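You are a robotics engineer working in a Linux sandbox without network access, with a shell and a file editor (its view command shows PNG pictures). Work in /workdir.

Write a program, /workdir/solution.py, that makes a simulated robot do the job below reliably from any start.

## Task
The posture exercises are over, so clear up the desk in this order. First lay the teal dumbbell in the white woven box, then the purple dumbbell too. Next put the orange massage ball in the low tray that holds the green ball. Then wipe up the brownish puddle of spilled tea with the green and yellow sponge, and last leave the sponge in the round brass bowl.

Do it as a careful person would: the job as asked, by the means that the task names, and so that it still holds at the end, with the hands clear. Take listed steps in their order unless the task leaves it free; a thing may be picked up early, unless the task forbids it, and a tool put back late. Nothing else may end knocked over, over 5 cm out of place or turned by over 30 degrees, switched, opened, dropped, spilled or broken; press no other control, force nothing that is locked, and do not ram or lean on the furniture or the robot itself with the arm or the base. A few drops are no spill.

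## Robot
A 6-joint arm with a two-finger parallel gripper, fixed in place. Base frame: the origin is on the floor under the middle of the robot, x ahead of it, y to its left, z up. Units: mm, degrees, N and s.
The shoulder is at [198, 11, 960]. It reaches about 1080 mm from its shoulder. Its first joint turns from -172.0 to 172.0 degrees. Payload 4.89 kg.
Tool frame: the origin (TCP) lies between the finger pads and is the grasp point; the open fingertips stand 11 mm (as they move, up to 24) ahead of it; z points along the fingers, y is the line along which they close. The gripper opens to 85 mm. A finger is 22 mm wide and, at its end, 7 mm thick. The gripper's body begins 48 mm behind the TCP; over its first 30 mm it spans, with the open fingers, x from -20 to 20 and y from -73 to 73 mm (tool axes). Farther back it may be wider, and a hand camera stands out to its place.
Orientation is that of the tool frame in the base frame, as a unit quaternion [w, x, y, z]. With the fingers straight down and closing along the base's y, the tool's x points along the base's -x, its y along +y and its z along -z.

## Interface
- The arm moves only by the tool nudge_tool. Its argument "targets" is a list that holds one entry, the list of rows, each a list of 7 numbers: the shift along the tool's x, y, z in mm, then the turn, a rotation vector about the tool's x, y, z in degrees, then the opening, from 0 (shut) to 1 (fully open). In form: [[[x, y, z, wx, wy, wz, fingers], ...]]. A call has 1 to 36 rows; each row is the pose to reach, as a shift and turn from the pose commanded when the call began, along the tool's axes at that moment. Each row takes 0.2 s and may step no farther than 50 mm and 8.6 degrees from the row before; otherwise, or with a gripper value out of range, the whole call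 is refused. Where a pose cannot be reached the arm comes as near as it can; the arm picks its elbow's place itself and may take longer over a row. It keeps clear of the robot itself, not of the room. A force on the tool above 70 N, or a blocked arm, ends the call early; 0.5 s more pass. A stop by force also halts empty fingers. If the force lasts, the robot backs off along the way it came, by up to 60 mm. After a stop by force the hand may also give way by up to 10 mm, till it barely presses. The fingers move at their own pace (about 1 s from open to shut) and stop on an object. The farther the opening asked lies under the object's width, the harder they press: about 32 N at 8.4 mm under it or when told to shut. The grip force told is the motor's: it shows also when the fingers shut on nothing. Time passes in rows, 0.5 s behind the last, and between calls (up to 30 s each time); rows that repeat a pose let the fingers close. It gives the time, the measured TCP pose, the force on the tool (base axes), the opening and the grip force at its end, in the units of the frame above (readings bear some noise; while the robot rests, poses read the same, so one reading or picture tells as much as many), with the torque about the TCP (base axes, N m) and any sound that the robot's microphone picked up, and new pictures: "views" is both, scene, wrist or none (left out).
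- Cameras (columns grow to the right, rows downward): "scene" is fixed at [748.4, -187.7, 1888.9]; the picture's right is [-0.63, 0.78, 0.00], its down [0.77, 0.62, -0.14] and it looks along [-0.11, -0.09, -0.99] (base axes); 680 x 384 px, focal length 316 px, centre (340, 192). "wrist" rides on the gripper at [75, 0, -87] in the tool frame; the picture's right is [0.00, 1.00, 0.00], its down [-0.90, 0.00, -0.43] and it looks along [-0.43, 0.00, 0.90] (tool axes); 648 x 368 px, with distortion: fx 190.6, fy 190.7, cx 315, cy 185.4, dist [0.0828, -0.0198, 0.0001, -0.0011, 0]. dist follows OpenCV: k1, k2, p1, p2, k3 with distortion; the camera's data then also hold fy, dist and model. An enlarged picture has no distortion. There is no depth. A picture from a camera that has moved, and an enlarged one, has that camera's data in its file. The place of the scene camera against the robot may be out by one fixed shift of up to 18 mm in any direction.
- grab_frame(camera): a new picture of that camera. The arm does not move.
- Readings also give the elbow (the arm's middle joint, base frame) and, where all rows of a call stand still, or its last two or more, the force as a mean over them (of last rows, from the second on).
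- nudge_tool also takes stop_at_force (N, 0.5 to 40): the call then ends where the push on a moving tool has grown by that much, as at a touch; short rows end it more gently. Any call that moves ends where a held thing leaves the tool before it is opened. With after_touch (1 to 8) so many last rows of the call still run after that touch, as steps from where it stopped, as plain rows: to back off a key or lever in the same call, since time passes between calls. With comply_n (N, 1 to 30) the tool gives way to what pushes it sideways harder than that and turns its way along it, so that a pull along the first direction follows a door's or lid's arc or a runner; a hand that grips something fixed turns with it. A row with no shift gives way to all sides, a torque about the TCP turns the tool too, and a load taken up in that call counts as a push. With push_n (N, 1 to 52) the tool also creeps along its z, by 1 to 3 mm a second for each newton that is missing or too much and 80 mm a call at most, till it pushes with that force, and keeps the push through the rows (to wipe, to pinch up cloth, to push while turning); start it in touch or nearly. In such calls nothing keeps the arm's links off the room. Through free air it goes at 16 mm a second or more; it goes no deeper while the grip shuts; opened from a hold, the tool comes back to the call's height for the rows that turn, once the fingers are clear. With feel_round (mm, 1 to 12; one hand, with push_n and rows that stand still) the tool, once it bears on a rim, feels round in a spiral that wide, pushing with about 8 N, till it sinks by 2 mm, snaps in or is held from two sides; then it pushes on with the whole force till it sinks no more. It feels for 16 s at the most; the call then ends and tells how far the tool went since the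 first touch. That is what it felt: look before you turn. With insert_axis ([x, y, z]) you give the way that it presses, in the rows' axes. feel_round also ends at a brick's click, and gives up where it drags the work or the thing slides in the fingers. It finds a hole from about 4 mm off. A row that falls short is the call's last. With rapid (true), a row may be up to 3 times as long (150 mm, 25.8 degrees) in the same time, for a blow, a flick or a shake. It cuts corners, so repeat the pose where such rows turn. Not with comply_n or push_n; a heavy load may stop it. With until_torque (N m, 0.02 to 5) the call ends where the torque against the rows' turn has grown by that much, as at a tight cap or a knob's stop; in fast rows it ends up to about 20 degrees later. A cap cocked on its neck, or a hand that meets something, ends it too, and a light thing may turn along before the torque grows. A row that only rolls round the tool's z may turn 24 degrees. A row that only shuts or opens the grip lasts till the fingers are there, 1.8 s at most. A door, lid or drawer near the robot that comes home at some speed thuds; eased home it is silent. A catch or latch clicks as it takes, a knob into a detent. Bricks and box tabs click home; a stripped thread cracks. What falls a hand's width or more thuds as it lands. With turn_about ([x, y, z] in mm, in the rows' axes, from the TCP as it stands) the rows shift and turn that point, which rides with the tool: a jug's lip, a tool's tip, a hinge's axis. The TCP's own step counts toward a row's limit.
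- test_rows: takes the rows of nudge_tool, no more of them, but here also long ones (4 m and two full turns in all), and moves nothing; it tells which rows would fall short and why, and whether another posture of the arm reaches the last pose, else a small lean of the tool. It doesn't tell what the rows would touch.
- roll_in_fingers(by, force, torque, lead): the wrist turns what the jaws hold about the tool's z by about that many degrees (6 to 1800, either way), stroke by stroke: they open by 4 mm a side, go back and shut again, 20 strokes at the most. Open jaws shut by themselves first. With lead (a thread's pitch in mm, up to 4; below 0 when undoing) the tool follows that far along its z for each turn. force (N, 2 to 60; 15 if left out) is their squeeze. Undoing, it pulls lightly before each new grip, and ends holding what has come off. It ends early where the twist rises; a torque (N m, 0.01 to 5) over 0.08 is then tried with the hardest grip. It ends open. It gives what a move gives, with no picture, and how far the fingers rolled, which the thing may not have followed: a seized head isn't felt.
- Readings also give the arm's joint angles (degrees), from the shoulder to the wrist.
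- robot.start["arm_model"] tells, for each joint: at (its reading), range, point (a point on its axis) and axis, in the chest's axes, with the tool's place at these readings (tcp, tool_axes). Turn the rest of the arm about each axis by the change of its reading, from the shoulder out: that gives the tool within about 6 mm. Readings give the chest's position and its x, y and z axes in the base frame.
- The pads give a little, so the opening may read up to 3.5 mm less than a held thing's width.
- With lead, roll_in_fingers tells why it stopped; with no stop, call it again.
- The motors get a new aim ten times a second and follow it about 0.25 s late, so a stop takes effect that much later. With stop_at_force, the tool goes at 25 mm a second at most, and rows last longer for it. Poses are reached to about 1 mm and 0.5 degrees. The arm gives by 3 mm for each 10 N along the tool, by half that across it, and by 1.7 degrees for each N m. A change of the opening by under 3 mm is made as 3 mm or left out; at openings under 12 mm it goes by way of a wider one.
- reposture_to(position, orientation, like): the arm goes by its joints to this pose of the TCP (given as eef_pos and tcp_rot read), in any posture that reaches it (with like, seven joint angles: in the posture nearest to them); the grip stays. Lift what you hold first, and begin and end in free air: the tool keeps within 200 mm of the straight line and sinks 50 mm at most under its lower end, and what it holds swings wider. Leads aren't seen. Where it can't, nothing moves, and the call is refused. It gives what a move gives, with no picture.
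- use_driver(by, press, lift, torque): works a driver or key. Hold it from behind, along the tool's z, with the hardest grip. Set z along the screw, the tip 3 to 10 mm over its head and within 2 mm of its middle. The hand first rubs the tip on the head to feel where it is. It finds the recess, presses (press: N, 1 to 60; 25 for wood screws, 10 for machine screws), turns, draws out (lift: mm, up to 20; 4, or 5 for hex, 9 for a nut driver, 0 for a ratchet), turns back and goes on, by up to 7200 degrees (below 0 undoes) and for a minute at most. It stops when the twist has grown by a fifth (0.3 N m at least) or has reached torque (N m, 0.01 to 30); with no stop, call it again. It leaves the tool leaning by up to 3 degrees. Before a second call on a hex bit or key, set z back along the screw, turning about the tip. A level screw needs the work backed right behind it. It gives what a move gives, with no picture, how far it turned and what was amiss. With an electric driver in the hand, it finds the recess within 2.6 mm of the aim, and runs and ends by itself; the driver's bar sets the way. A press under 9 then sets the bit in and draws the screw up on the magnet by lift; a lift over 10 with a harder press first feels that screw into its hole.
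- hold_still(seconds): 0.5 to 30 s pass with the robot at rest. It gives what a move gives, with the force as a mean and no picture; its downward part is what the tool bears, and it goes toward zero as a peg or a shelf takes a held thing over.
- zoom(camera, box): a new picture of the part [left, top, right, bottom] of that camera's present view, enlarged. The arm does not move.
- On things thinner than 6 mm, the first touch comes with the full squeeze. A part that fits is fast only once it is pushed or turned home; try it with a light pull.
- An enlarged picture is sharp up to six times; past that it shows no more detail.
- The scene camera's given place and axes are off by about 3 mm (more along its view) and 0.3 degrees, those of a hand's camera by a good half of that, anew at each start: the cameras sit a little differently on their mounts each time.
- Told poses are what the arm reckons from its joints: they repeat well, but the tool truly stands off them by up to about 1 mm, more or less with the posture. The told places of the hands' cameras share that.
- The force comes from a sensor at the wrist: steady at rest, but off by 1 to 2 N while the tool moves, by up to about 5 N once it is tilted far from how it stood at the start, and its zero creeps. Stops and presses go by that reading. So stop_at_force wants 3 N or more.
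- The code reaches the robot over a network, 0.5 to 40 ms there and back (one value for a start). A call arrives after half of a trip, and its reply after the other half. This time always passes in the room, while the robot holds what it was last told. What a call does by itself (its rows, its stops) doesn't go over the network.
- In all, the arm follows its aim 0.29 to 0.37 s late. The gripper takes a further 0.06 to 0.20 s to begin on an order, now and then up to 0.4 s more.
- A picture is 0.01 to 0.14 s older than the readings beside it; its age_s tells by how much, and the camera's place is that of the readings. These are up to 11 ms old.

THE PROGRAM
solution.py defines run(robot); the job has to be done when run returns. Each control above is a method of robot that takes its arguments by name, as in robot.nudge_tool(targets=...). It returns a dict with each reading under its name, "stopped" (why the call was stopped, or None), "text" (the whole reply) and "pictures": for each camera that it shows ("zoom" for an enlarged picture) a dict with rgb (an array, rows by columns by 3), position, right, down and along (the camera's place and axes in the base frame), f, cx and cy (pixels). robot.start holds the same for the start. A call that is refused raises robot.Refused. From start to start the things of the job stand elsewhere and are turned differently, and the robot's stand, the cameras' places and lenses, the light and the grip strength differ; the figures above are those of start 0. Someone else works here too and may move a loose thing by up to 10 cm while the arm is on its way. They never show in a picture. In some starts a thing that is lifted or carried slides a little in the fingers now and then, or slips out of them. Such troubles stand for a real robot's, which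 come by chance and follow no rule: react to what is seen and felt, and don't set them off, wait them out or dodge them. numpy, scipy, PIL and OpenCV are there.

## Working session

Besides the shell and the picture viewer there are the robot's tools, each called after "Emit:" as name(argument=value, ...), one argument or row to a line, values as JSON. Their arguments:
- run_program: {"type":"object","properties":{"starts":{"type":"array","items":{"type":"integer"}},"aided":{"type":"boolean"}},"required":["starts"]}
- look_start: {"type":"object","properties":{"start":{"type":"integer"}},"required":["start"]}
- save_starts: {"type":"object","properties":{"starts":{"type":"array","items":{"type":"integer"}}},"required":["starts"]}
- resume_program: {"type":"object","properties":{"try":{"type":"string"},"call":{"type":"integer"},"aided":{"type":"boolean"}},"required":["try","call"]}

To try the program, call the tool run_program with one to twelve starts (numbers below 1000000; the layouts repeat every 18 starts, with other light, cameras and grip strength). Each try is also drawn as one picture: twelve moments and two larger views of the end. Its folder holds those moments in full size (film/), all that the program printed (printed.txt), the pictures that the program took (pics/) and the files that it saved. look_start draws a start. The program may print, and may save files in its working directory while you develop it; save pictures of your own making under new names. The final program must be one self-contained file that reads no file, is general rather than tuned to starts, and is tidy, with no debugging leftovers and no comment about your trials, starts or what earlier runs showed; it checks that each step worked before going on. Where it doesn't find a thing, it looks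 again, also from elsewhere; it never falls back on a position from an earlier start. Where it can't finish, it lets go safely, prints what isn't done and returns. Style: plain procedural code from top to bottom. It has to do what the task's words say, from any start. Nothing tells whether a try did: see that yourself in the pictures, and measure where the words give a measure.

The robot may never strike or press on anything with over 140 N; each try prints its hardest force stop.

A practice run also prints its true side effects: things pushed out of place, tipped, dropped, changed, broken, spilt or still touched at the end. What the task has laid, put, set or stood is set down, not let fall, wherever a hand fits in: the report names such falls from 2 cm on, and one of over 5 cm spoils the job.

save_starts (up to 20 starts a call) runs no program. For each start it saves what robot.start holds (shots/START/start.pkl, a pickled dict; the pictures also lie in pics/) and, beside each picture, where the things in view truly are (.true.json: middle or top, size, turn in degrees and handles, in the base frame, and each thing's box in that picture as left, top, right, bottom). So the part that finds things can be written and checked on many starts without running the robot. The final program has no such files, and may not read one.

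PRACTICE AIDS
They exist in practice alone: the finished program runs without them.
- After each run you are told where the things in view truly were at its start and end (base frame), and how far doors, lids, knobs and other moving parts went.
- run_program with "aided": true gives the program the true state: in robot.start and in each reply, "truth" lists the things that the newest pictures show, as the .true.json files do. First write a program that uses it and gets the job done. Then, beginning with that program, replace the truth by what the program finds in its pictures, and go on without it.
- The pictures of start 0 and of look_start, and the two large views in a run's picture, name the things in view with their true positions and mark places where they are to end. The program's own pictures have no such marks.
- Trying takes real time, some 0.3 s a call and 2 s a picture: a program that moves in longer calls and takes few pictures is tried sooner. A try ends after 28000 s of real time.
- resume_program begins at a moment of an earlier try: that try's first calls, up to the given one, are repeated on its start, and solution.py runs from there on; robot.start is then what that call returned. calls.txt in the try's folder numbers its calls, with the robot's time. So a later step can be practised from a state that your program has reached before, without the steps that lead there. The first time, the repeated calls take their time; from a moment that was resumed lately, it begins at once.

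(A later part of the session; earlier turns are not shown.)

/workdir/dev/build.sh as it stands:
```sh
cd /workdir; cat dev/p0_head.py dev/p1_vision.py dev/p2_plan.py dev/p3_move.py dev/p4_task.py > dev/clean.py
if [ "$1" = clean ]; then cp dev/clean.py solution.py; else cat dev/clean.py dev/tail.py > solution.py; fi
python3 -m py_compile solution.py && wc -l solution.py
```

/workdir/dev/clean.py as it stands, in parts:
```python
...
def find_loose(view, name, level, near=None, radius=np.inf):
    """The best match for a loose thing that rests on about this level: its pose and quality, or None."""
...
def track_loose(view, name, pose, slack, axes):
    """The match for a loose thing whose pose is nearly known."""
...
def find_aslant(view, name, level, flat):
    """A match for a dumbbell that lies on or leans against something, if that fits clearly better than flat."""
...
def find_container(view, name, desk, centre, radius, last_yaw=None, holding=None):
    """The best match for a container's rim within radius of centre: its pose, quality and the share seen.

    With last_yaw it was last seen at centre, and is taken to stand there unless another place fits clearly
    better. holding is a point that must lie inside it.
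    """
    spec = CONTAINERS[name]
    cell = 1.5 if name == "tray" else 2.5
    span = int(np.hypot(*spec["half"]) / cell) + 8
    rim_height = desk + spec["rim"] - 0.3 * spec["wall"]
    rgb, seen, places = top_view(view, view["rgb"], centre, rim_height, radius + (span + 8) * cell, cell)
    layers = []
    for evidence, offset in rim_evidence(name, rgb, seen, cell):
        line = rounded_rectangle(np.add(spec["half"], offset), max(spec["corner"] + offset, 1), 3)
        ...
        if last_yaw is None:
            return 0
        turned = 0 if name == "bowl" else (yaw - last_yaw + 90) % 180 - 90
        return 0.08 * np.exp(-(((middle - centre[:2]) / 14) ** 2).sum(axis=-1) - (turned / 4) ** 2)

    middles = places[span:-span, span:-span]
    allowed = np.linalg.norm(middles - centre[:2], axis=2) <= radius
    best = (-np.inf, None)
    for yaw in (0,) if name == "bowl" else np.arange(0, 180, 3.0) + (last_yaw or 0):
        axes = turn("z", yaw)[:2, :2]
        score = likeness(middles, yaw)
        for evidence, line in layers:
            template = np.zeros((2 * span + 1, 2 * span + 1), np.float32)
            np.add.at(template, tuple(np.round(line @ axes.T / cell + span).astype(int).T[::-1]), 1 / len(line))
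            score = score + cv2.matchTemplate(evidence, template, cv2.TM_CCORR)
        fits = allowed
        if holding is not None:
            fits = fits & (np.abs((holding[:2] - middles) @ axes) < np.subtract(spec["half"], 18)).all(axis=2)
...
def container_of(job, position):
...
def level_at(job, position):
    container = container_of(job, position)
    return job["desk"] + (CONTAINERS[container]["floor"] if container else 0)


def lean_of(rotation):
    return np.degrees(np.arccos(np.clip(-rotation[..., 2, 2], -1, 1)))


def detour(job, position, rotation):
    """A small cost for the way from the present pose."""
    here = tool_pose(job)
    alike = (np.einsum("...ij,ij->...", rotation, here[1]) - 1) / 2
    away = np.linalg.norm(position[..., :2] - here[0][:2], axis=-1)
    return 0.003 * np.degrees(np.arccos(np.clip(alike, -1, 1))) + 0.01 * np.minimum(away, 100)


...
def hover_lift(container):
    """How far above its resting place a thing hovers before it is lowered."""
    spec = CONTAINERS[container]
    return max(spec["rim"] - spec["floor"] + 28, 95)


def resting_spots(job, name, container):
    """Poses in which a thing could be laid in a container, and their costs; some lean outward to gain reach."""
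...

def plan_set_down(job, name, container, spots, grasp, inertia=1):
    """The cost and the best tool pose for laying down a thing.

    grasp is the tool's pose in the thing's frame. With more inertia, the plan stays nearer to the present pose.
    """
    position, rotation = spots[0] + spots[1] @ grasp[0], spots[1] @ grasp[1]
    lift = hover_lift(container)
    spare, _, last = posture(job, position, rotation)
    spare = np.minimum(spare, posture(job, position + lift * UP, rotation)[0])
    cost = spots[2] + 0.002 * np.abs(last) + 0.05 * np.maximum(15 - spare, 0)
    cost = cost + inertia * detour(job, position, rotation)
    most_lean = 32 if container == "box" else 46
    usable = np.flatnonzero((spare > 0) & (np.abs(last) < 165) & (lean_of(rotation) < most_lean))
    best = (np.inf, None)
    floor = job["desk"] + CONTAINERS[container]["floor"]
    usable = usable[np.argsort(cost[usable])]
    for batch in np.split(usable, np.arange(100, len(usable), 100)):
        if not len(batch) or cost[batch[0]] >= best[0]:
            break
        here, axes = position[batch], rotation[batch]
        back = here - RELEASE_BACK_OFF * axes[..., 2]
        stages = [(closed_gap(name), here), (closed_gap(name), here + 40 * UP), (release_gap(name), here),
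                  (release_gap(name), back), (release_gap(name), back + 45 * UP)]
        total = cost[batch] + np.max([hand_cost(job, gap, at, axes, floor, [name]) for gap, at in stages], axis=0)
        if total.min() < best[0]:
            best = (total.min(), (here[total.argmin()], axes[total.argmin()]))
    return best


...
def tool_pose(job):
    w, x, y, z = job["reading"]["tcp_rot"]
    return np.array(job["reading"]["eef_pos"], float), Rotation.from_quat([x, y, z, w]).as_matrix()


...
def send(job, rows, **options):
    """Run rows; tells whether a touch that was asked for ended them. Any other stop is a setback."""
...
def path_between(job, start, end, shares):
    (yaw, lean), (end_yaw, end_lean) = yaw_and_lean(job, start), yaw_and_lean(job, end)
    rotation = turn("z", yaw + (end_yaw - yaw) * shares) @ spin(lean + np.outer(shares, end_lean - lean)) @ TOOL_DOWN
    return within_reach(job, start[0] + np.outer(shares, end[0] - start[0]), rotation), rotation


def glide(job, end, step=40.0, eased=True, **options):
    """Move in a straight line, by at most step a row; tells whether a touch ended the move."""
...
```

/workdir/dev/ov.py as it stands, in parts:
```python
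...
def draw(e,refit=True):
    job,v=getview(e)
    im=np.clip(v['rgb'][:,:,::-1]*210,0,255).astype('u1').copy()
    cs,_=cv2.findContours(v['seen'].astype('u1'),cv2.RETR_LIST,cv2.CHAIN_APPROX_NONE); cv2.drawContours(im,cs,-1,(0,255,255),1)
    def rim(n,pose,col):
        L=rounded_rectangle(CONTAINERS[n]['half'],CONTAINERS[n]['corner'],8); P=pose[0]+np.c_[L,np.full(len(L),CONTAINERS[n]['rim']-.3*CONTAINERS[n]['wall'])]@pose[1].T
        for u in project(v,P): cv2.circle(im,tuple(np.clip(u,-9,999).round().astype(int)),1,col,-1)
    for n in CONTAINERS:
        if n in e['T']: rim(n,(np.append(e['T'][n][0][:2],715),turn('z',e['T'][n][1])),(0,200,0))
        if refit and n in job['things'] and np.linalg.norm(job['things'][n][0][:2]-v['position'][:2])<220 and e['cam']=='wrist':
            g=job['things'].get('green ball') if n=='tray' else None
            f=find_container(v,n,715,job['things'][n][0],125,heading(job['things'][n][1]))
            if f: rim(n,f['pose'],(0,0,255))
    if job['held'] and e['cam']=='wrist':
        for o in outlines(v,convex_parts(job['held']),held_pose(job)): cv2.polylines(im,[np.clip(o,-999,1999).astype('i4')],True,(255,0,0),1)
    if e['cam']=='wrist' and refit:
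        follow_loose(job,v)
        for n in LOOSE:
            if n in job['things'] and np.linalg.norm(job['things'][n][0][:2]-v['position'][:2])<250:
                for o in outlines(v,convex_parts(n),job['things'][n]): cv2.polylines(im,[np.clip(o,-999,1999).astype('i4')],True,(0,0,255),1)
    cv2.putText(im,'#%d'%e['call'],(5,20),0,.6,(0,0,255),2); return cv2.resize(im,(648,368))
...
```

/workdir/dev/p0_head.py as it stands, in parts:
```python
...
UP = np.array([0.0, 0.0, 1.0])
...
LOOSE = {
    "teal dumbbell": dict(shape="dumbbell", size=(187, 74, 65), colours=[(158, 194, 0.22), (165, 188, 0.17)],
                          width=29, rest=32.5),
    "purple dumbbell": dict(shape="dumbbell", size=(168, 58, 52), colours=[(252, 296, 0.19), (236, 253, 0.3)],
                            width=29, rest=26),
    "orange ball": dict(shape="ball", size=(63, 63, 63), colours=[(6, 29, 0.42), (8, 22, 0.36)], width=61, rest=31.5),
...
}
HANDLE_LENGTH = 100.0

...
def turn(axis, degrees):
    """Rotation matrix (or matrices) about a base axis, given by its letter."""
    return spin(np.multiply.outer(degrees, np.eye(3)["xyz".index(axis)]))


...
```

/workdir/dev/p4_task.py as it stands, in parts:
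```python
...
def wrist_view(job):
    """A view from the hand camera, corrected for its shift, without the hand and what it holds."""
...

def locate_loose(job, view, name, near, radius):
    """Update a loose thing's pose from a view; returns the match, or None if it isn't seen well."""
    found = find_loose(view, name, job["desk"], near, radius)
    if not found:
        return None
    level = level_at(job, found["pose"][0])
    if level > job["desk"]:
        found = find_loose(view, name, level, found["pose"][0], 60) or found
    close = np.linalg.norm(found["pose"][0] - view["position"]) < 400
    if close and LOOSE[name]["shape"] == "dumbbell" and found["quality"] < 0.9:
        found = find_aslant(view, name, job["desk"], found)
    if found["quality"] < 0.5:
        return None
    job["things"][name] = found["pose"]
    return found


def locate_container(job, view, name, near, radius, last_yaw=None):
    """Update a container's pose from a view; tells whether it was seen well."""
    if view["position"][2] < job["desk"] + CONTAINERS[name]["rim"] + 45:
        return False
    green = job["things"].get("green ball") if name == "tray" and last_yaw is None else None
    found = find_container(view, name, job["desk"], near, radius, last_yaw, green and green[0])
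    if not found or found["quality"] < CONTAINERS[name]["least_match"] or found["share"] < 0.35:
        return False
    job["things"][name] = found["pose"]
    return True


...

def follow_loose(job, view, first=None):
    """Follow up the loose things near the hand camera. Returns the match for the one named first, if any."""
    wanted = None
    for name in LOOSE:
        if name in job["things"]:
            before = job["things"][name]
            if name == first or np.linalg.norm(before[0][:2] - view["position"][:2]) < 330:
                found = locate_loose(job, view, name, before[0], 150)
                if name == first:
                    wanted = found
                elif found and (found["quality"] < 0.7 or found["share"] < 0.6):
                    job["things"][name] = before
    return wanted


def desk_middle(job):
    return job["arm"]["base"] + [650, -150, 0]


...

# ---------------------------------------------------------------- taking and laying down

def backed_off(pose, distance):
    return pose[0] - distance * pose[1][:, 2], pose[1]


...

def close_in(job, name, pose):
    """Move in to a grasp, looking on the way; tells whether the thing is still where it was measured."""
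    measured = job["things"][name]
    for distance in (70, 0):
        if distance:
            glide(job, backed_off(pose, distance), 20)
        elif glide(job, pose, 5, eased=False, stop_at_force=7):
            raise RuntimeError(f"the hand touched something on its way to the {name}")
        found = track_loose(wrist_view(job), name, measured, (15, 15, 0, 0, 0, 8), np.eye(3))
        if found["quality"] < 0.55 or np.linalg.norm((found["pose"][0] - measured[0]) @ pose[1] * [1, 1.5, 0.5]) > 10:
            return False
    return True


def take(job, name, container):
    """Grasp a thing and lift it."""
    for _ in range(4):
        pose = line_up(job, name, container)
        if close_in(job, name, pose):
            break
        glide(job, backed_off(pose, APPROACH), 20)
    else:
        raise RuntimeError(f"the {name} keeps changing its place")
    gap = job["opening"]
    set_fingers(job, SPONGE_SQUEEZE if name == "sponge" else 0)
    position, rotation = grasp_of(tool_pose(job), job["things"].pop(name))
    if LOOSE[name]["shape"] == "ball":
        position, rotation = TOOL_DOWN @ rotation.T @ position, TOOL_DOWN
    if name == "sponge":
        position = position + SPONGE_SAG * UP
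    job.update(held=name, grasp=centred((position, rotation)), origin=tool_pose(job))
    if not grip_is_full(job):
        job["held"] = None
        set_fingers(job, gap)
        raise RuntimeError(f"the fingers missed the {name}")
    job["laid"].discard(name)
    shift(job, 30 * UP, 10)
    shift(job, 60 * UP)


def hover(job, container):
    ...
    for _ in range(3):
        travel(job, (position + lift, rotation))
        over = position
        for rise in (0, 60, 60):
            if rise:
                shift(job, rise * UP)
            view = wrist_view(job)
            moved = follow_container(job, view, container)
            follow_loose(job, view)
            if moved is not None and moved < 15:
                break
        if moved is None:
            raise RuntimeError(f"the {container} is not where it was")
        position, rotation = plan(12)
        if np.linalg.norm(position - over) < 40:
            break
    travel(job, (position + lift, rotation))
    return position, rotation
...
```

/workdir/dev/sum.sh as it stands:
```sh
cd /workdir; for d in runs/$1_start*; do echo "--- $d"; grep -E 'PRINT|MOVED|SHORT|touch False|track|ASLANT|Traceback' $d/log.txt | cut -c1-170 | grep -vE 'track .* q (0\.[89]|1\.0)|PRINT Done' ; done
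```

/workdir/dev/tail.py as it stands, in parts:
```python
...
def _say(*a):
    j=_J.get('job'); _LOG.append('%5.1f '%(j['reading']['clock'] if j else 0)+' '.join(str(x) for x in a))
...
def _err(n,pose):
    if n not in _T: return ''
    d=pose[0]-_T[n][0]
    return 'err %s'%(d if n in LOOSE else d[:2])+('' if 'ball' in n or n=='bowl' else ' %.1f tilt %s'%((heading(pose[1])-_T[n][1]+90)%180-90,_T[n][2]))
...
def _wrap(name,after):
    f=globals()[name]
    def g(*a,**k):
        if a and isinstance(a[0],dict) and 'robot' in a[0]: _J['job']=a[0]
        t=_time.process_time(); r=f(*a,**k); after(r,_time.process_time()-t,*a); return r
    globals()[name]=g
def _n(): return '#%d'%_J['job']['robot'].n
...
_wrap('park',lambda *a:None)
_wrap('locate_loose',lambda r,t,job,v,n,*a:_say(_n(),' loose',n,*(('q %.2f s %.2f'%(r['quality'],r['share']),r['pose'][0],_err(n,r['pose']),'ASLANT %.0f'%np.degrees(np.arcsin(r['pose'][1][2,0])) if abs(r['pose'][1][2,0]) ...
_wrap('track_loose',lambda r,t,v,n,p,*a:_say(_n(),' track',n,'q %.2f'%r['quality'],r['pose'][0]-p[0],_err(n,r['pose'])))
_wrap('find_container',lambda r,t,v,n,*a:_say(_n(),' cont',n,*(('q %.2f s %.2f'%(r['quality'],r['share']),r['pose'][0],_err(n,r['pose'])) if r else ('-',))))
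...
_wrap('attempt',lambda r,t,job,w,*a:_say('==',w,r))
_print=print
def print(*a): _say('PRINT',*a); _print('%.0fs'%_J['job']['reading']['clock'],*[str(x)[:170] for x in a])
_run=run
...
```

```bash
cd /workdir && python3 - <<'E'
def sub(p,a,b):
    s=open(p).read(); assert s.count(a)==1,(p,a,s.count(a)); open(p,'w').write(s.replace(a,b))
sub('dev/p0_head.py','HANDLE_LENGTH = 100.0','HANDLE_LENGTH = 98.0')
sub('dev/p1_vision.py','''    for yaw in (0,) if name == "bowl" else np.arange(0, 180, 3.0) + (last_yaw or 0):
''','''    yaws = np.arange(0, 180, 3.0) if last_yaw is None else last_yaw + np.arange(-24, 25, 3.0)
    for yaw in (0,) if name == "bowl" else yaws:
''')
sub('dev/p1_vision.py','''    With last_yaw it was last seen at centre, and is taken to stand there unless another place fits clearly
    better. holding is a point that must lie inside it.
''','''    With last_yaw it was last seen at centre: it is taken to be little turned, and to stand there unless another
    place fits clearly better. holding is a point that must lie inside it.
''')
s=open('dev/p4_task.py').read()
a=s.index('def locate_loose'); b=s.index('def locate_container')
s=s[:a]+'''def match_loose(job, view, name, near, radius):
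    """The best match for a loose thing that lies flat on the desk or in a container, or None."""
    found = find_loose(view, name, job["desk"], near, radius)
    if found and container_of(job, found["pose"][0]):
        return find_loose(view, name, level_at(job, found["pose"][0]), found["pose"][0], 60) or found
    return found


def locate_loose(job, view, name, near, radius):
    """Update a loose thing's pose from a view; tells whether it was seen well."""
    found = match_loose(job, view, name, near, radius)
    close = found and np.linalg.norm(found["pose"][0] - view["position"]) < 400
    if close and LOOSE[name]["shape"] == "dumbbell" and found["quality"] < 0.9:
        found = find_aslant(view, name, job["desk"], found)
    if not found or found["quality"] < 0.5:
        return False
    job["things"][name] = found["pose"]
    return True


'''+s[b:]
a=s.index('def follow_loose'); b=s.index('def desk_middle')
s=s[:a]+'''def follow_others(job, view, wanted=None):
    """Follow up the loose things near the hand camera. They may be partly hidden, so only plain news counts."""
    for name, before in list(job["things"].items()):
        if name in LOOSE and name != wanted and np.linalg.norm(before[0][:2] - view["position"][:2]) < 330:
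            found = match_loose(job, view, name, before[0], 150)
            if found and found["share"] > 0.6:
                moved = np.linalg.norm(found["pose"][0] - before[0]) > 15
                if found["quality"] > (0.75 if moved else 0.9):
                    job["things"][name] = found["pose"]


def follow_loose(job, view, name):
    """Look for a loose thing round its last place, and at those near it; tells whether it was seen well."""
    follow_others(job, view, name)
    return locate_loose(job, view, name, job["things"][name][0], 150)


'''+s[b:]
s=s.replace("follow_loose(job, view)\n","follow_others(job, view)\n")
s=s.replace('''# ---------------------------------------------------------------- taking and laying down
''','''def refine_wrist_shift(job, view, name):
    """A dumbbell that lies flat on the desk, seen close up, tells where along the tool the hand camera sits."""
    pose = job["things"][name]
    if LOOSE[name]["shape"] == "dumbbell" and abs(pose[0][2] - job["desk"] - LOOSE[name]["rest"]) < 1:
        found = track_loose(view, name, pose, (30, 30, 30, 0, 0, 10), np.eye(3))
        if found["quality"] > 0.94:
            job["wrist_shift"] = np.clip(job["wrist_shift"] + found["pose"][0][2] - pose[0][2], -8, 8)


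# ---------------------------------------------------------------- taking and laying down
''')
a=s.index('def close_in'); b=s.index('def take(')
s=s[:a]+'''def is_unmoved(job, view, name):
    measured = job["things"][name]
    found = track_loose(view, name, measured, (15, 15, 0, 0, 0, 8), np.eye(3))
    change = (found["pose"][0] - measured[0]) @ tool_pose(job)[1]
    return found["quality"] > 0.55 and np.linalg.norm(change * [1, 1.5, 0.5]) < 10


def close_in(job, name, pose):
    """Move in to a grasp, looking on the way; tells whether the thing is still where it was measured."""
    glide(job, backed_off(pose, 70), 20)
    view = wrist_view(job)
    if not is_unmoved(job, view, name):
        return False
    refine_wrist_shift(job, view, name)
    if glide(job, pose, 5, eased=False, stop_at_force=7):
        raise RuntimeError(f"the hand touched something on its way to the {name}")
    return is_unmoved(job, wrist_view(job), name)


'''+s[b:]
open('dev/p4_task.py','w').write(s)

s=open('dev/p2_plan.py').read()
a=s.index('def plan_set_down'); b=s.index('    lift = hover_lift(container)\n    spare, _, last')
s=s[:a]+'''def set_down_choices(name, spots, grasp):
    """Tool poses that bring a thing to the spots, and their costs; grasp is the tool's pose in the thing's frame."""
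    rolls = [0]
    slant = np.degrees(np.arctan(grasp[1][2, 1] / grasp[1][1, 1])) if LOOSE[name]["shape"] == "dumbbell" else 0
    if abs(slant) > 14:
        # A dumbbell that was taken from the side may come down on an edge, so that the hand leans less.
        rolls += [-slant / 2, -slant]
    choices = [(spots[0] + spots[1] @ turn("x", roll) @ grasp[0], spots[1] @ turn("x", roll) @ grasp[1],
                spots[2] + 0.12 * abs(roll)) for roll in rolls]
    return [np.concatenate(column) for column in zip(*choices)]


def plan_set_down(job, name, container, spots, grasp, inertia=1):
    """The cost and the best tool pose for laying down a thing. More inertia keeps it nearer to the present pose."""
    position, rotation, cost = set_down_choices(name, spots, grasp)
'''+s[b:]
s=s.replace('''    cost = spots[2] + 0.002 * np.abs(last) + 0.05 * np.maximum(15 - spare, 0)
    cost = cost + inertia * detour(job, position, rotation)
    most_lean = 32 if container == "box" else 46
    usable = np.flatnonzero((spare > 0) & (np.abs(last) < 165) & (lean_of(rotation) < most_lean))
''','''    lean = lean_of(rotation)
    cost += 0.002 * np.abs(last) + 0.05 * np.maximum(15 - spare, 0) + inertia * detour(job, position, rotation)
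    if container == "box":
        cost += 0.25 * np.maximum(lean - 15, 0)
    usable = np.flatnonzero((spare > 0) & (np.abs(last) < 165) & (lean < (38 if container == "box" else 46)))
''')
open('dev/p2_plan.py','w').write(s)
s=open('dev/tail.py').read()
a=s.index("_wrap('locate_loose'"); b=s.index("_wrap('track_loose'")
s=s[:a]+'''def _lo(tag): return lambda r,t,job,v,n,*a:_say(_n(),tag,n,*(('q %.2f s %.2f'%(r['quality'],r['share']),r['pose'][0],_err(n,r['pose']),'ASLANT %.0f'%np.degrees(np.arcsin(r['pose'][1][2,0])) if abs(r['pose'][1][2,0])>1e-3 else '') if r else ('-',)))
_wrap('match_loose',_lo(' loose'))
_wrap('find_aslant',lambda r,t,v,n,l,f: r is f or _lo(' aslant')(r,t,None,v,n))
_wrap('refine_wrist_shift',lambda r,t,job,*a:_say('wrist %.1f'%job['wrist_shift']))
'''+s[b:]
s=s.replace("_print=print\n","""_DROP=None
_hover=hover
def hover(job,container):
    rng=np.random.default_rng(int(abs(job['robot'].start['eef_pos'][0])*10))
    if _DROP and not _J.get('dropped') and job['held']==_DROP[0][rng.integers(len(_DROP[0]))]:
        _J['dropped']=1; name=job['held']; f=rng.uniform(*_DROP[1])
        cost,(p,R)=plan_set_down(job,name,container,resting_spots(job,name,container),job['grasp'])
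        end=(p+hover_lift(container)*UP,R); here=tool_pose(job); up=(np.append(here[0][:2],max(end[0][2],here[0][2])),here[1]); glide(job,up)
        P,Rs=path_between(job,up,end,np.array([f])); glide(job,(P[0],Rs[0])); _say('PRINT practice drop of',name,'at %.2f'%f,P[0])
        old=job['opening']; job['opening']=85.
        try: send(job,np.zeros((5,6)))
        finally: job['opening']=old
        send(job,np.zeros((5,6)))
    return _hover(job,container)
_print=print
""")
open('dev/tail.py','w').write(s)
E
sed -i 's/        follow_loose(job,v)/        follow_others(job,v)/' dev/ov.py
sed -i "s/^_DROP=.*/_DROP=(['teal dumbbell','purple dumbbell'],(0.75,1.0))/" dev/tail.py; sh dev/build.sh; grep -n 'follow_loose\|locate_loose' dev/p4_task.py; python3 -m pyflakes dev/clean.py 2>&1 | head
```

```text
1488 solution.py
58:def locate_loose(job, view, name, near, radius):
106:def follow_loose(job, view, name):
109:    return locate_loose(job, view, name, job["things"][name][0], 150)
124:        locate_loose(job, view, name, desk_middle(job), 750)
160:                locate_loose(job, view, name, view["position"], 450)
163:            elif "green ball" in job["things"] or locate_loose(job, view, "green ball", view["position"], 450):
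222:        if not follow_loose(job, view, name):
349:    if not follow_loose(job, view, name) or not lies_in(job, name, container):
python3.13: No module named pyflakes
```

Emit:
run_program(
  starts=[29,1,2,3,4,10],
  aided=true,
)

```text
start 29: the program ran to its end; ended at 301 s after 157 calls; force stops 0; side effects: dumbbell was dropped, not set down; dumbbell was let fall 15 cm into its place; picture: runs/013_start29/film.png
truly, at the start (base frame, mm): dumbbell middle [660.0, -200.0, 748.0], turned 0.0 degrees; woven box middle [670.0, -550.0, 782.0], turned -90.0 degrees; dumbbell middle [631.0, -317.0, 741.0], turned -25.0 degrees; massage ball middle [750.0, -70.0, 746.0], turned -90.0 degrees; ball tray top [882.0, -54.0, 721.0], turned -112.0 degrees; sponge middle [650.0, -40.0, 731.0]; medium metal bowl middle [841.0, 169.0, 748.0], turned 10.0 degrees
truly, at the end (base frame, mm): dumbbell middle [671.0, -501.0, 756.0], turned -1.0 degrees; woven box middle [670.0, -550.0, 782.0], turned -90.0 degrees; dumbbell middle [675.0, -602.0, 749.0], turned -15.0 degrees; massage ball middle [895.0, -23.0, 752.0], turned -50.0 degrees; ball tray top [882.0, -54.0, 721.0], turned -112.0 degrees; sponge middle [841.0, 165.0, 746.0]; medium metal bowl middle [841.0, 169.0, 748.0], turned 10.0 degrees
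truly, parts that move: timer dial turns from 0 (shut) to 270 (open) degrees: 0 at the start, 0 to 0 on the way, 0 at the end; start key slides from 0 (shut) to 2 (open) mm: -0 at the start, -0 to -0 on the way, -0 at the end
36s lay the teal dumbbell in the box: the teal dumbbell is no longer between the fingers
300s Done.

start 1: the program ran to its end; ended at 323 s after 168 calls; force stops 0; side effects: dumbbell was dropped, not set down; dumbbell was let fall 14 cm into its place; picture: runs/013_start1/film.png
truly, at the start (base frame, mm): dumbbell middle [667.0, -224.0, 748.0], turned -172.0 degrees; woven box middle [720.0, -600.0, 782.0], turned -90.0 degrees; dumbbell middle [750.0, -369.0, 741.0], turned 3.0 degrees; massage ball middle [801.0, -68.0, 746.0], turned -56.0 degrees; ball tray top [922.0, -198.0, 721.0], turned -89.0 degrees; sponge middle [645.0, -87.0, 731.0]; medium metal bowl middle [982.0, 89.0, 748.0], turned -2.0 degrees
truly, at the end (base frame, mm): dumbbell middle [722.0, -527.0, 756.0], turned 0.0 degrees; woven box middle [724.0, -581.0, 782.0], turned -89.0 degrees; dumbbell middle [724.0, -636.0, 749.0], turned 15.0 degrees; massage ball middle [920.0, -161.0, 752.0], turned 58.0 degrees; ball tray top [922.0, -198.0, 721.0], turned -89.0 degrees; sponge middle [984.0, 88.0, 747.0]; medium metal bowl middle [982.0, 89.0, 748.0], turned -2.0 degrees
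truly, parts that move: timer dial turns from 0 (shut) to 270 (open) degrees: 0 at the start, 0 to 0 on the way, 0 at the end; start key slides from 0 (shut) to 2 (open) mm: -0 at the start, -0 to -0 on the way, -0 at the end
49s lay the teal dumbbell in the box: the teal dumbbell is no longer between the fingers
322s Done.

start 2: the program ran to its end; ended at 336 s after 175 calls; force stops 0; side effects: dumbbell was dropped, not set down; dumbbell was let fall 15 cm into its place; picture: runs/013_start2/film.png
truly, at the start (base frame, mm): dumbbell middle [623.0, -209.0, 748.0], turned -12.0 degrees; woven box middle [670.0, -550.0, 782.0], turned -90.0 degrees; dumbbell middle [660.0, -320.0, 741.0], turned 0.0 degrees; massage ball middle [781.0, -73.0, 746.0], turned 84.0 degrees; ball tray top [910.0, -127.0, 721.0], turned 94.0 degrees; sponge middle [631.0, -73.0, 731.0]; medium metal bowl middle [837.0, 117.0, 748.0], turned 177.0 degrees
truly, at the end (base frame, mm): dumbbell middle [668.0, -483.0, 756.0], turned 1.0 degrees; woven box middle [670.0, -551.0, 782.0], turned -90.0 degrees; dumbbell middle [677.0, -581.0, 749.0], turned -19.0 degrees; massage ball middle [910.0, -162.0, 752.0], turned 146.0 degrees; ball tray top [910.0, -127.0, 721.0], turned 94.0 degrees; sponge middle [840.0, 117.0, 746.0]; medium metal bowl middle [837.0, 117.0, 748.0], turned 177.0 degrees
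truly, parts that move: timer dial turns from 0 (shut) to 270 (open) degrees: 0 at the start, 0 to 0 on the way, 0 at the end; start key slides from 0 (shut) to 2 (open) mm: -0 at the start, -0 to -0 on the way, -0 at the end
35s lay the teal dumbbell in the box: the teal dumbbell is no longer between the fingers
102s lay the purple dumbbell in the box: stopped in row 4: the held thing left the tool; the commanded pose is now the measured one
335s Done.

start 3: the program ran to its end; ended at 300 s after 159 calls; force stops 0; side effects: dumbbell was dropped, not set down; dumbbell was let fall 12 cm into its place; picture: runs/013_start3/film.png
truly, at the start (base frame, mm): dumbbell middle [660.0, -200.0, 748.0], turned 0.0 degrees; woven box middle [670.0, -550.0, 782.0], turned -90.0 degrees; dumbbell middle [635.0, -311.0, 741.0], turned 163.0 degrees; massage ball middle [723.0, 1.0, 746.0], turned 108.0 degrees; ball tray top [910.0, -120.0, 721.0], turned -90.0 degrees; sponge middle [647.0, -107.0, 731.0]; medium metal bowl middle [804.0, 153.0, 748.0], turned 88.0 degrees
truly, at the end (base frame, mm): dumbbell middle [629.0, -488.0, 756.0], turned 6.0 degrees; woven box middle [638.0, -561.0, 782.0], turned -84.0 degrees; dumbbell middle [650.0, -609.0, 749.0], turned 156.0 degrees; massage ball middle [909.0, -84.0, 752.0], turned 86.0 degrees; ball tray top [910.0, -120.0, 721.0], turned -90.0 degrees; sponge middle [805.0, 152.0, 747.0]; medium metal bowl middle [804.0, 153.0, 748.0], turned 88.0 degrees
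truly, parts that move: timer dial turns from 0 (shut) to 270 (open) degrees: 0 at the start, 0 to 0 on the way, 0 at the end; start key slides from 0 (shut) to 2 (open) mm: -0 at the start, -0 to -0 on the way, -0 at the end
32s lay the teal dumbbell in the box: the teal dumbbell is no longer between the fingers
299s Done.

start 4: the program ran to its end; ended at 318 s after 173 calls; force stops 0; side effects: dumbbell was dropped, not set down; dumbbell was let fall 14 cm into its place; picture: runs/013_start4/film.png
truly, at the start (base frame, mm): dumbbell middle [675.0, -153.0, 748.0], turned 170.0 degrees; woven box middle [666.0, -485.0, 782.0], turned 85.0 degrees; dumbbell middle [632.0, -270.0, 741.0], turned -174.0 degrees; massage ball middle [750.0, 25.0, 746.0], turned 46.0 degrees; ball tray top [910.0, -70.0, 721.0], turned -90.0 degrees; sponge middle [579.0, -15.0, 731.0]; medium metal bowl middle [891.0, 204.0, 748.0], turned 127.0 degrees
truly, at the end (base frame, mm): dumbbell middle [673.0, -434.0, 756.0], turned 174.0 degrees; woven box middle [667.0, -485.0, 782.0], turned 85.0 degrees; dumbbell middle [664.0, -514.0, 749.0], turned 174.0 degrees; massage ball middle [908.0, -34.0, 752.0], turned 89.0 degrees; ball tray top [910.0, -70.0, 721.0], turned -90.0 degrees; sponge middle [892.0, 203.0, 746.0]; medium metal bowl middle [891.0, 204.0, 748.0], turned 127.0 degrees
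truly, parts that move: timer dial turns from 0 (shut) to 270 (open) degrees: 0 at the start, 0 to 0 on the way, 0 at the end; start key slides from 0 (shut) to 2 (open) mm: -0 at the start, -0 to -0 on the way, -0 at the end
58s lay the purple dumbbell in the box: the hand touched something on its way to the purple dumbbell
93s lay the purple dumbbell in the box: the purple dumbbell is no longer between the fingers
317s Done.

start 10: the program ran to its end; ended at 304 s after 159 calls; force stops 0; side effects: dumbbell was dropped, not set down; dumbbell was let fall 15 cm into its place; picture: runs/013_start10/film.png
truly, at the start (base frame, mm): dumbbell middle [660.0, -250.0, 748.0], turned 0.0 degrees; woven box middle [675.0, -726.0, 782.0], turned 89.0 degrees; dumbbell middle [683.0, -353.0, 741.0], turned 9.0 degrees; massage ball middle [698.0, -82.0, 746.0], turned 94.0 degrees; ball tray top [887.0, -188.0, 721.0], turned 111.0 degrees; sponge middle [587.0, -94.0, 731.0]; medium metal bowl middle [864.0, 75.0, 748.0], turned 1.0 degrees
truly, at the end (base frame, mm): dumbbell middle [658.0, -648.0, 756.0], turned -178.0 degrees; woven box middle [660.0, -719.0, 782.0], turned 92.0 degrees; dumbbell middle [652.0, -737.0, 749.0], turned 2.0 degrees; massage ball middle [899.0, -221.0, 752.0], turned 149.0 degrees; ball tray top [887.0, -188.0, 721.0], turned 111.0 degrees; sponge middle [864.0, 74.0, 746.0]; medium metal bowl middle [864.0, 75.0, 748.0], turned 1.0 degrees
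truly, parts that move: timer dial turns from 0 (shut) to 270 (open) degrees: 0 at the start, 0 to 0 on the way, 0 at the end; start key slides from 0 (shut) to 2 (open) mm: -0 at the start, -0 to -0 on the way, -0 at the end; left pedal turns from 0 (shut) to 360 (open) degrees: -0 at the start, -0 to -0 on the way, -0 at the end
38s lay the teal dumbbell in the box: the teal dumbbell is no longer between the fingers
303s Done.
```

```bash
cd /workdir; sh dev/sum.sh 013
```

```text
--- runs/013_start1
 13.4 TRUTH MOVED teal dumbbell [ 667. -224.  748.] -> [ 680. -273.  748.]
 16.0 #9  track teal dumbbell q 0.00 [0. 0. 0.] err [-12.8  50.3  -0.5] -3.5 tilt 0
 45.4 PRINT practice drop of teal dumbbell at 0.95 [ 715.  -532.9  916.8]
 45.4 TRUTH MOVED box [ 720. -600.  782.] -> [ 724. -582.  782.]
 48.8 PRINT lay the teal dumbbell in the box: the teal dumbbell is no longer between the fingers
--- runs/013_start10
 34.8 PRINT practice drop of teal dumbbell at 0.87 [ 675.3 -616.7  916.3]
 34.8 TRUTH MOVED box [ 675. -726.  782.] -> [ 661. -720.  782.]
 38.1 PRINT lay the teal dumbbell in the box: the teal dumbbell is no longer between the fingers
--- runs/013_start2
 32.1 PRINT practice drop of teal dumbbell at 0.92 [ 669.5 -470.5  916.6]
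 34.6 PRINT lay the teal dumbbell in the box: the teal dumbbell is no longer between the fingers
101.5 PRINT lay the purple dumbbell in the box: stopped in row 4: the held thing left the tool; the commanded pose is now the measured one
--- runs/013_start29
 32.2 PRINT practice drop of teal dumbbell at 0.98 [ 669.9 -490.9  915.9]
 35.6 PRINT lay the teal dumbbell in the box: the teal dumbbell is no longer between the fingers
--- runs/013_start3
 29.6 PRINT practice drop of teal dumbbell at 0.89 [ 672.4 -465.2  916.3]
 29.6 TRUTH MOVED box [ 670. -550.  782.] -> [ 638. -562.  782.]
 32.0 PRINT lay the teal dumbbell in the box: the teal dumbbell is no longer between the fingers
--- runs/013_start4
 54.7 TRUTH MOVED purple dumbbell [ 632. -270.  741.] -> [ 716. -254.  741.]
 57.8 PRINT lay the purple dumbbell in the box: the hand touched something on its way to the purple dumbbell
 90.7 PRINT practice drop of purple dumbbell at 0.96 [ 675.7 -502.   909.6]
 93.1 PRINT lay the purple dumbbell in the box: the purple dumbbell is no longer between the fingers
```

```bash
cd /workdir; cat dev/tail.py; cat dev/build.sh; wc -l dev/p*.py; ls runs | tail -20
```

```text
# ======== development wrapper ========
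import time as _time, pickle as _pickle, traceback as _tb
np.set_printoptions(precision=1, suppress=True, linewidth=200)
_LOG=[]; _J={}; _T={}; _V=[]
def _say(*a):
    j=_J.get('job'); _LOG.append('%5.1f '%(j['reading']['clock'] if j else 0)+' '.join(str(x) for x in a))
def _truth(L):
    for t in L or []:
        n=t['name']; p=np.array(t.get('centre',t.get('top',[0,0,0])),float); y=t.get('yaw',0)
        if n=='dumbbell': n='teal dumbbell' if max(t['size'])>180 else 'purple dumbbell'
        elif n=='massage ball':
            if 'orange ball' not in _T: n='orange ball'
            elif 'green ball' not in _T and np.linalg.norm(p-_T['orange ball'][0])>20 and abs(p[2]-752)<3 and 'tray' in _T and np.linalg.norm(p-_T['tray'][0])<70: n='green ball'
            elif 'green ball' in _T and np.linalg.norm(p-_T['green ball'][0])<20: n='green ball'
            else: n='orange ball'
        elif n=='sponge' and 'corners' in t:
            c=np.array(t['corners'])[:,:2]; a,b=c[1]-c[0],c[2]-c[1]; a=a if a@a>b@b else b; y=np.degrees(np.arctan2(a[1],a[0]))
        n={'woven box':'box','ball tray':'tray','medium metal bowl':'bowl'}.get(n,n)
        if n in LOOSE or n in CONTAINERS:
            j=_J.get('job')
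            if n in _T and j and j['held']!=n and np.linalg.norm(p[:2]-_T[n][0][:2])>4 and (n not in j['things'] or np.linalg.norm(p[:2]-j['things'][n][0][:2])>8): _say('TRUTH MOVED',n,_T[n][0],'->',p)
            _T[n]=(p,y,t.get('tilt',0))
def _err(n,pose):
    if n not in _T: return ''
    d=pose[0]-_T[n][0]
    return 'err %s'%(d if n in LOOSE else d[:2])+('' if 'ball' in n or n=='bowl' else ' %.1f tilt %s'%((heading(pose[1])-_T[n][1]+90)%180-90,_T[n][2]))
class _R:
    def __init__(s,r): s.r=r; s.start=r.start; s.Refused=r.Refused; s.n=0; _truth(r.start.get('truth'))
    def __getattr__(s,k):
        def f(**kw):
            out=getattr(s.r,k)(**kw); s.n+=1; _truth(out.get('truth'))
            if out.get('pictures'):
                j=_J['job']; _V.append(dict(call=s.n,pic=next(iter(out['pictures'].values())),cam=kw.get('camera'),T=dict(_T),job={a:(dict(b) if a=='things' else b) for a,b in j.items() if a not in('robot','scene','reading','laid')},reading={a:b for a,b in j['reading'].items() if a not in('pictures',)}))
            if out.get('stopped'): _say('#%d STOP'%s.n,out['stopped'][:130],out['eef_pos'],'F',out['force'],'gap',out['finger_gap'],out['gripper_force'])
            for key in out:
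                if 'reach' in key: _say('#%d SHORT'%s.n,key,out[key])
            return out
        return f
def _wrap(name,after):
    f=globals()[name]
    def g(*a,**k):
        if a and isinstance(a[0],dict) and 'robot' in a[0]: _J['job']=a[0]
        t=_time.process_time(); r=f(*a,**k); after(r,_time.process_time()-t,*a); return r
    globals()[name]=g
def _n(): return '#%d'%_J['job']['robot'].n
def _pl(job,pose): return 'at %s lean %.0f j6 %.0f spare %.0f'%(pose[0],lean_of(pose[1]),posture(job,*pose)[2],posture(job,*pose)[0])
_wrap('park',lambda *a:None)
def _lo(tag): return lambda r,t,job,v,n,*a:_say(_n(),tag,n,*(('q %.2f s %.2f'%(r['quality'],r['share']),r['pose'][0],_err(n,r['pose']),'ASLANT %.0f'%np.degrees(np.arcsin(r['pose'][1][2,0])) if abs(r['pose'][1][2,0])>1e-3 else '') if r else ('-',)))
_wrap('match_loose',_lo(' loose'))
_wrap('find_aslant',lambda r,t,v,n,l,f: r is f or _lo(' aslant')(r,t,None,v,n))
_wrap('refine_wrist_shift',lambda r,t,job,*a:_say('wrist %.1f'%job['wrist_shift']))
_wrap('track_loose',lambda r,t,v,n,p,*a:_say(_n(),' track',n,'q %.2f'%r['quality'],r['pose'][0]-p[0],_err(n,r['pose'])))
_wrap('find_container',lambda r,t,v,n,*a:_say(_n(),' cont',n,*(('q %.2f s %.2f'%(r['quality'],r['share']),r['pose'][0],_err(n,r['pose'])) if r else ('-',))))
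_wrap('measure_held',lambda r,t,job,v:_say(_n(),' held',job['held'],'in tool',-job['grasp'][0]@job['grasp'][1],'pitch %.1f roll %.1f'%(np.degrees(np.arcsin(job['grasp'][1][0,2])),np.degrees(np.arcsin(job['grasp'][1][2,1]))),_err(job['held'],held_pose(job)),'gap',job['reading']['finger_gap'],job['reading']['gripper_force'],'F',job['reading']['force']))
_wrap('plan_grasp',lambda r,t,job,n,*c:_say('plan grasp',n,r and _pl(job,r[0]),r and r[1],'%.1fs'%t))
_wrap('calibrate',lambda r,t,job:_say('calib',job['scene_shift'],job['desk'],'wrist %.1f'%job['wrist_shift']))
_wrap('lower',lambda r,t,job,c,p,R,*a:_say(_n(),'touch',r,_pl(job,(p,R)),'dz %.1f'%(tool_pose(job)[0][2]-p[2]),'F',job['reading']['force']))
_wrap('set_fingers',lambda r,t,job,g:_say(_n(),'fingers',g,job['reading']['finger_gap'],job['reading']['gripper_force'],'F',job['reading']['force'],job['reading']['eef_pos']))
_wrap('plan_strokes',lambda r,t,job,w,d:_say('strokes',len(w),r and r[1],r and r[2][...,:2].reshape(-1,4).tolist().__len__(),r and r[2][...,:2].ravel()))
_wrap('tea_left',lambda r,t,job,v:_say(_n(),'tea left mm2',len(r)*1.56,r.mean(0) if len(r) else ''))
_wrap('wipe_stroke',lambda r,t,job,*a:_say(_n(),'stroke done',job['reading']['eef_pos'],job['reading']['gripper_force']))
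_wrap('desk_edges',lambda r,t,*a:_say('edges',r))
_wrap('attempt',lambda r,t,job,w,*a:_say('==',w,r))
_DROP=(['teal dumbbell','purple dumbbell'],(0.75,1.0))
_hover=hover
def hover(job,container):
    rng=np.random.default_rng(int(abs(job['robot'].start['eef_pos'][0])*10))
    if _DROP and not _J.get('dropped') and job['held']==_DROP[0][rng.integers(len(_DROP[0]))]:
        _J['dropped']=1; name=job['held']; f=rng.uniform(*_DROP[1])
        cost,(p,R)=plan_set_down(job,name,container,resting_spots(job,name,container),job['grasp'])
        end=(p+hover_lift(container)*UP,R); here=tool_pose(job); up=(np.append(here[0][:2],max(end[0][2],here[0][2])),here[1]); glide(job,up)
        P,Rs=path_between(job,up,end,np.array([f])); glide(job,(P[0],Rs[0])); _say('PRINT practice drop of',name,'at %.2f'%f,P[0])
        old=job['opening']; job['opening']=85.
        try: send(job,np.zeros((5,6)))
        finally: job['opening']=old
        send(job,np.zeros((5,6)))
    return _hover(job,container)
_print=print
def print(*a): _say('PRINT',*a); _print('%.0fs'%_J['job']['reading']['clock'],*[str(x)[:170] for x in a])
_run=run
def run(robot):
    try: _run(_R(robot))
    except Exception: _say(_tb.format_exc()); raise
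    finally:
        open('log.txt','w').write('\n'.join(_LOG)+'\n'); _pickle.dump(_V,open('views.pkl','wb'))
cd /workdir; cat dev/p0_head.py dev/p1_vision.py dev/p2_plan.py dev/p3_move.py dev/p4_task.py > dev/clean.py
if [ "$1" = clean ]; then cp dev/clean.py solution.py; else cat dev/clean.py dev/tail.py > solution.py; fi
python3 -m py_compile solution.py && wc -l solution.py
  127 dev/p0_head.py
  330 dev/p1_vision.py
  303 dev/p2_plan.py
  128 dev/p3_move.py
  513 dev/p4_task.py
 1401 total
011_start4
011_start5
012_start18
012_start19
012_start20
012_start21
012_start22
012_start23
012_start24
012_start25
012_start26
012_start27
012_start28
012_start29
013_start1
013_start10
013_start2
013_start29
013_start3
013_start4
```

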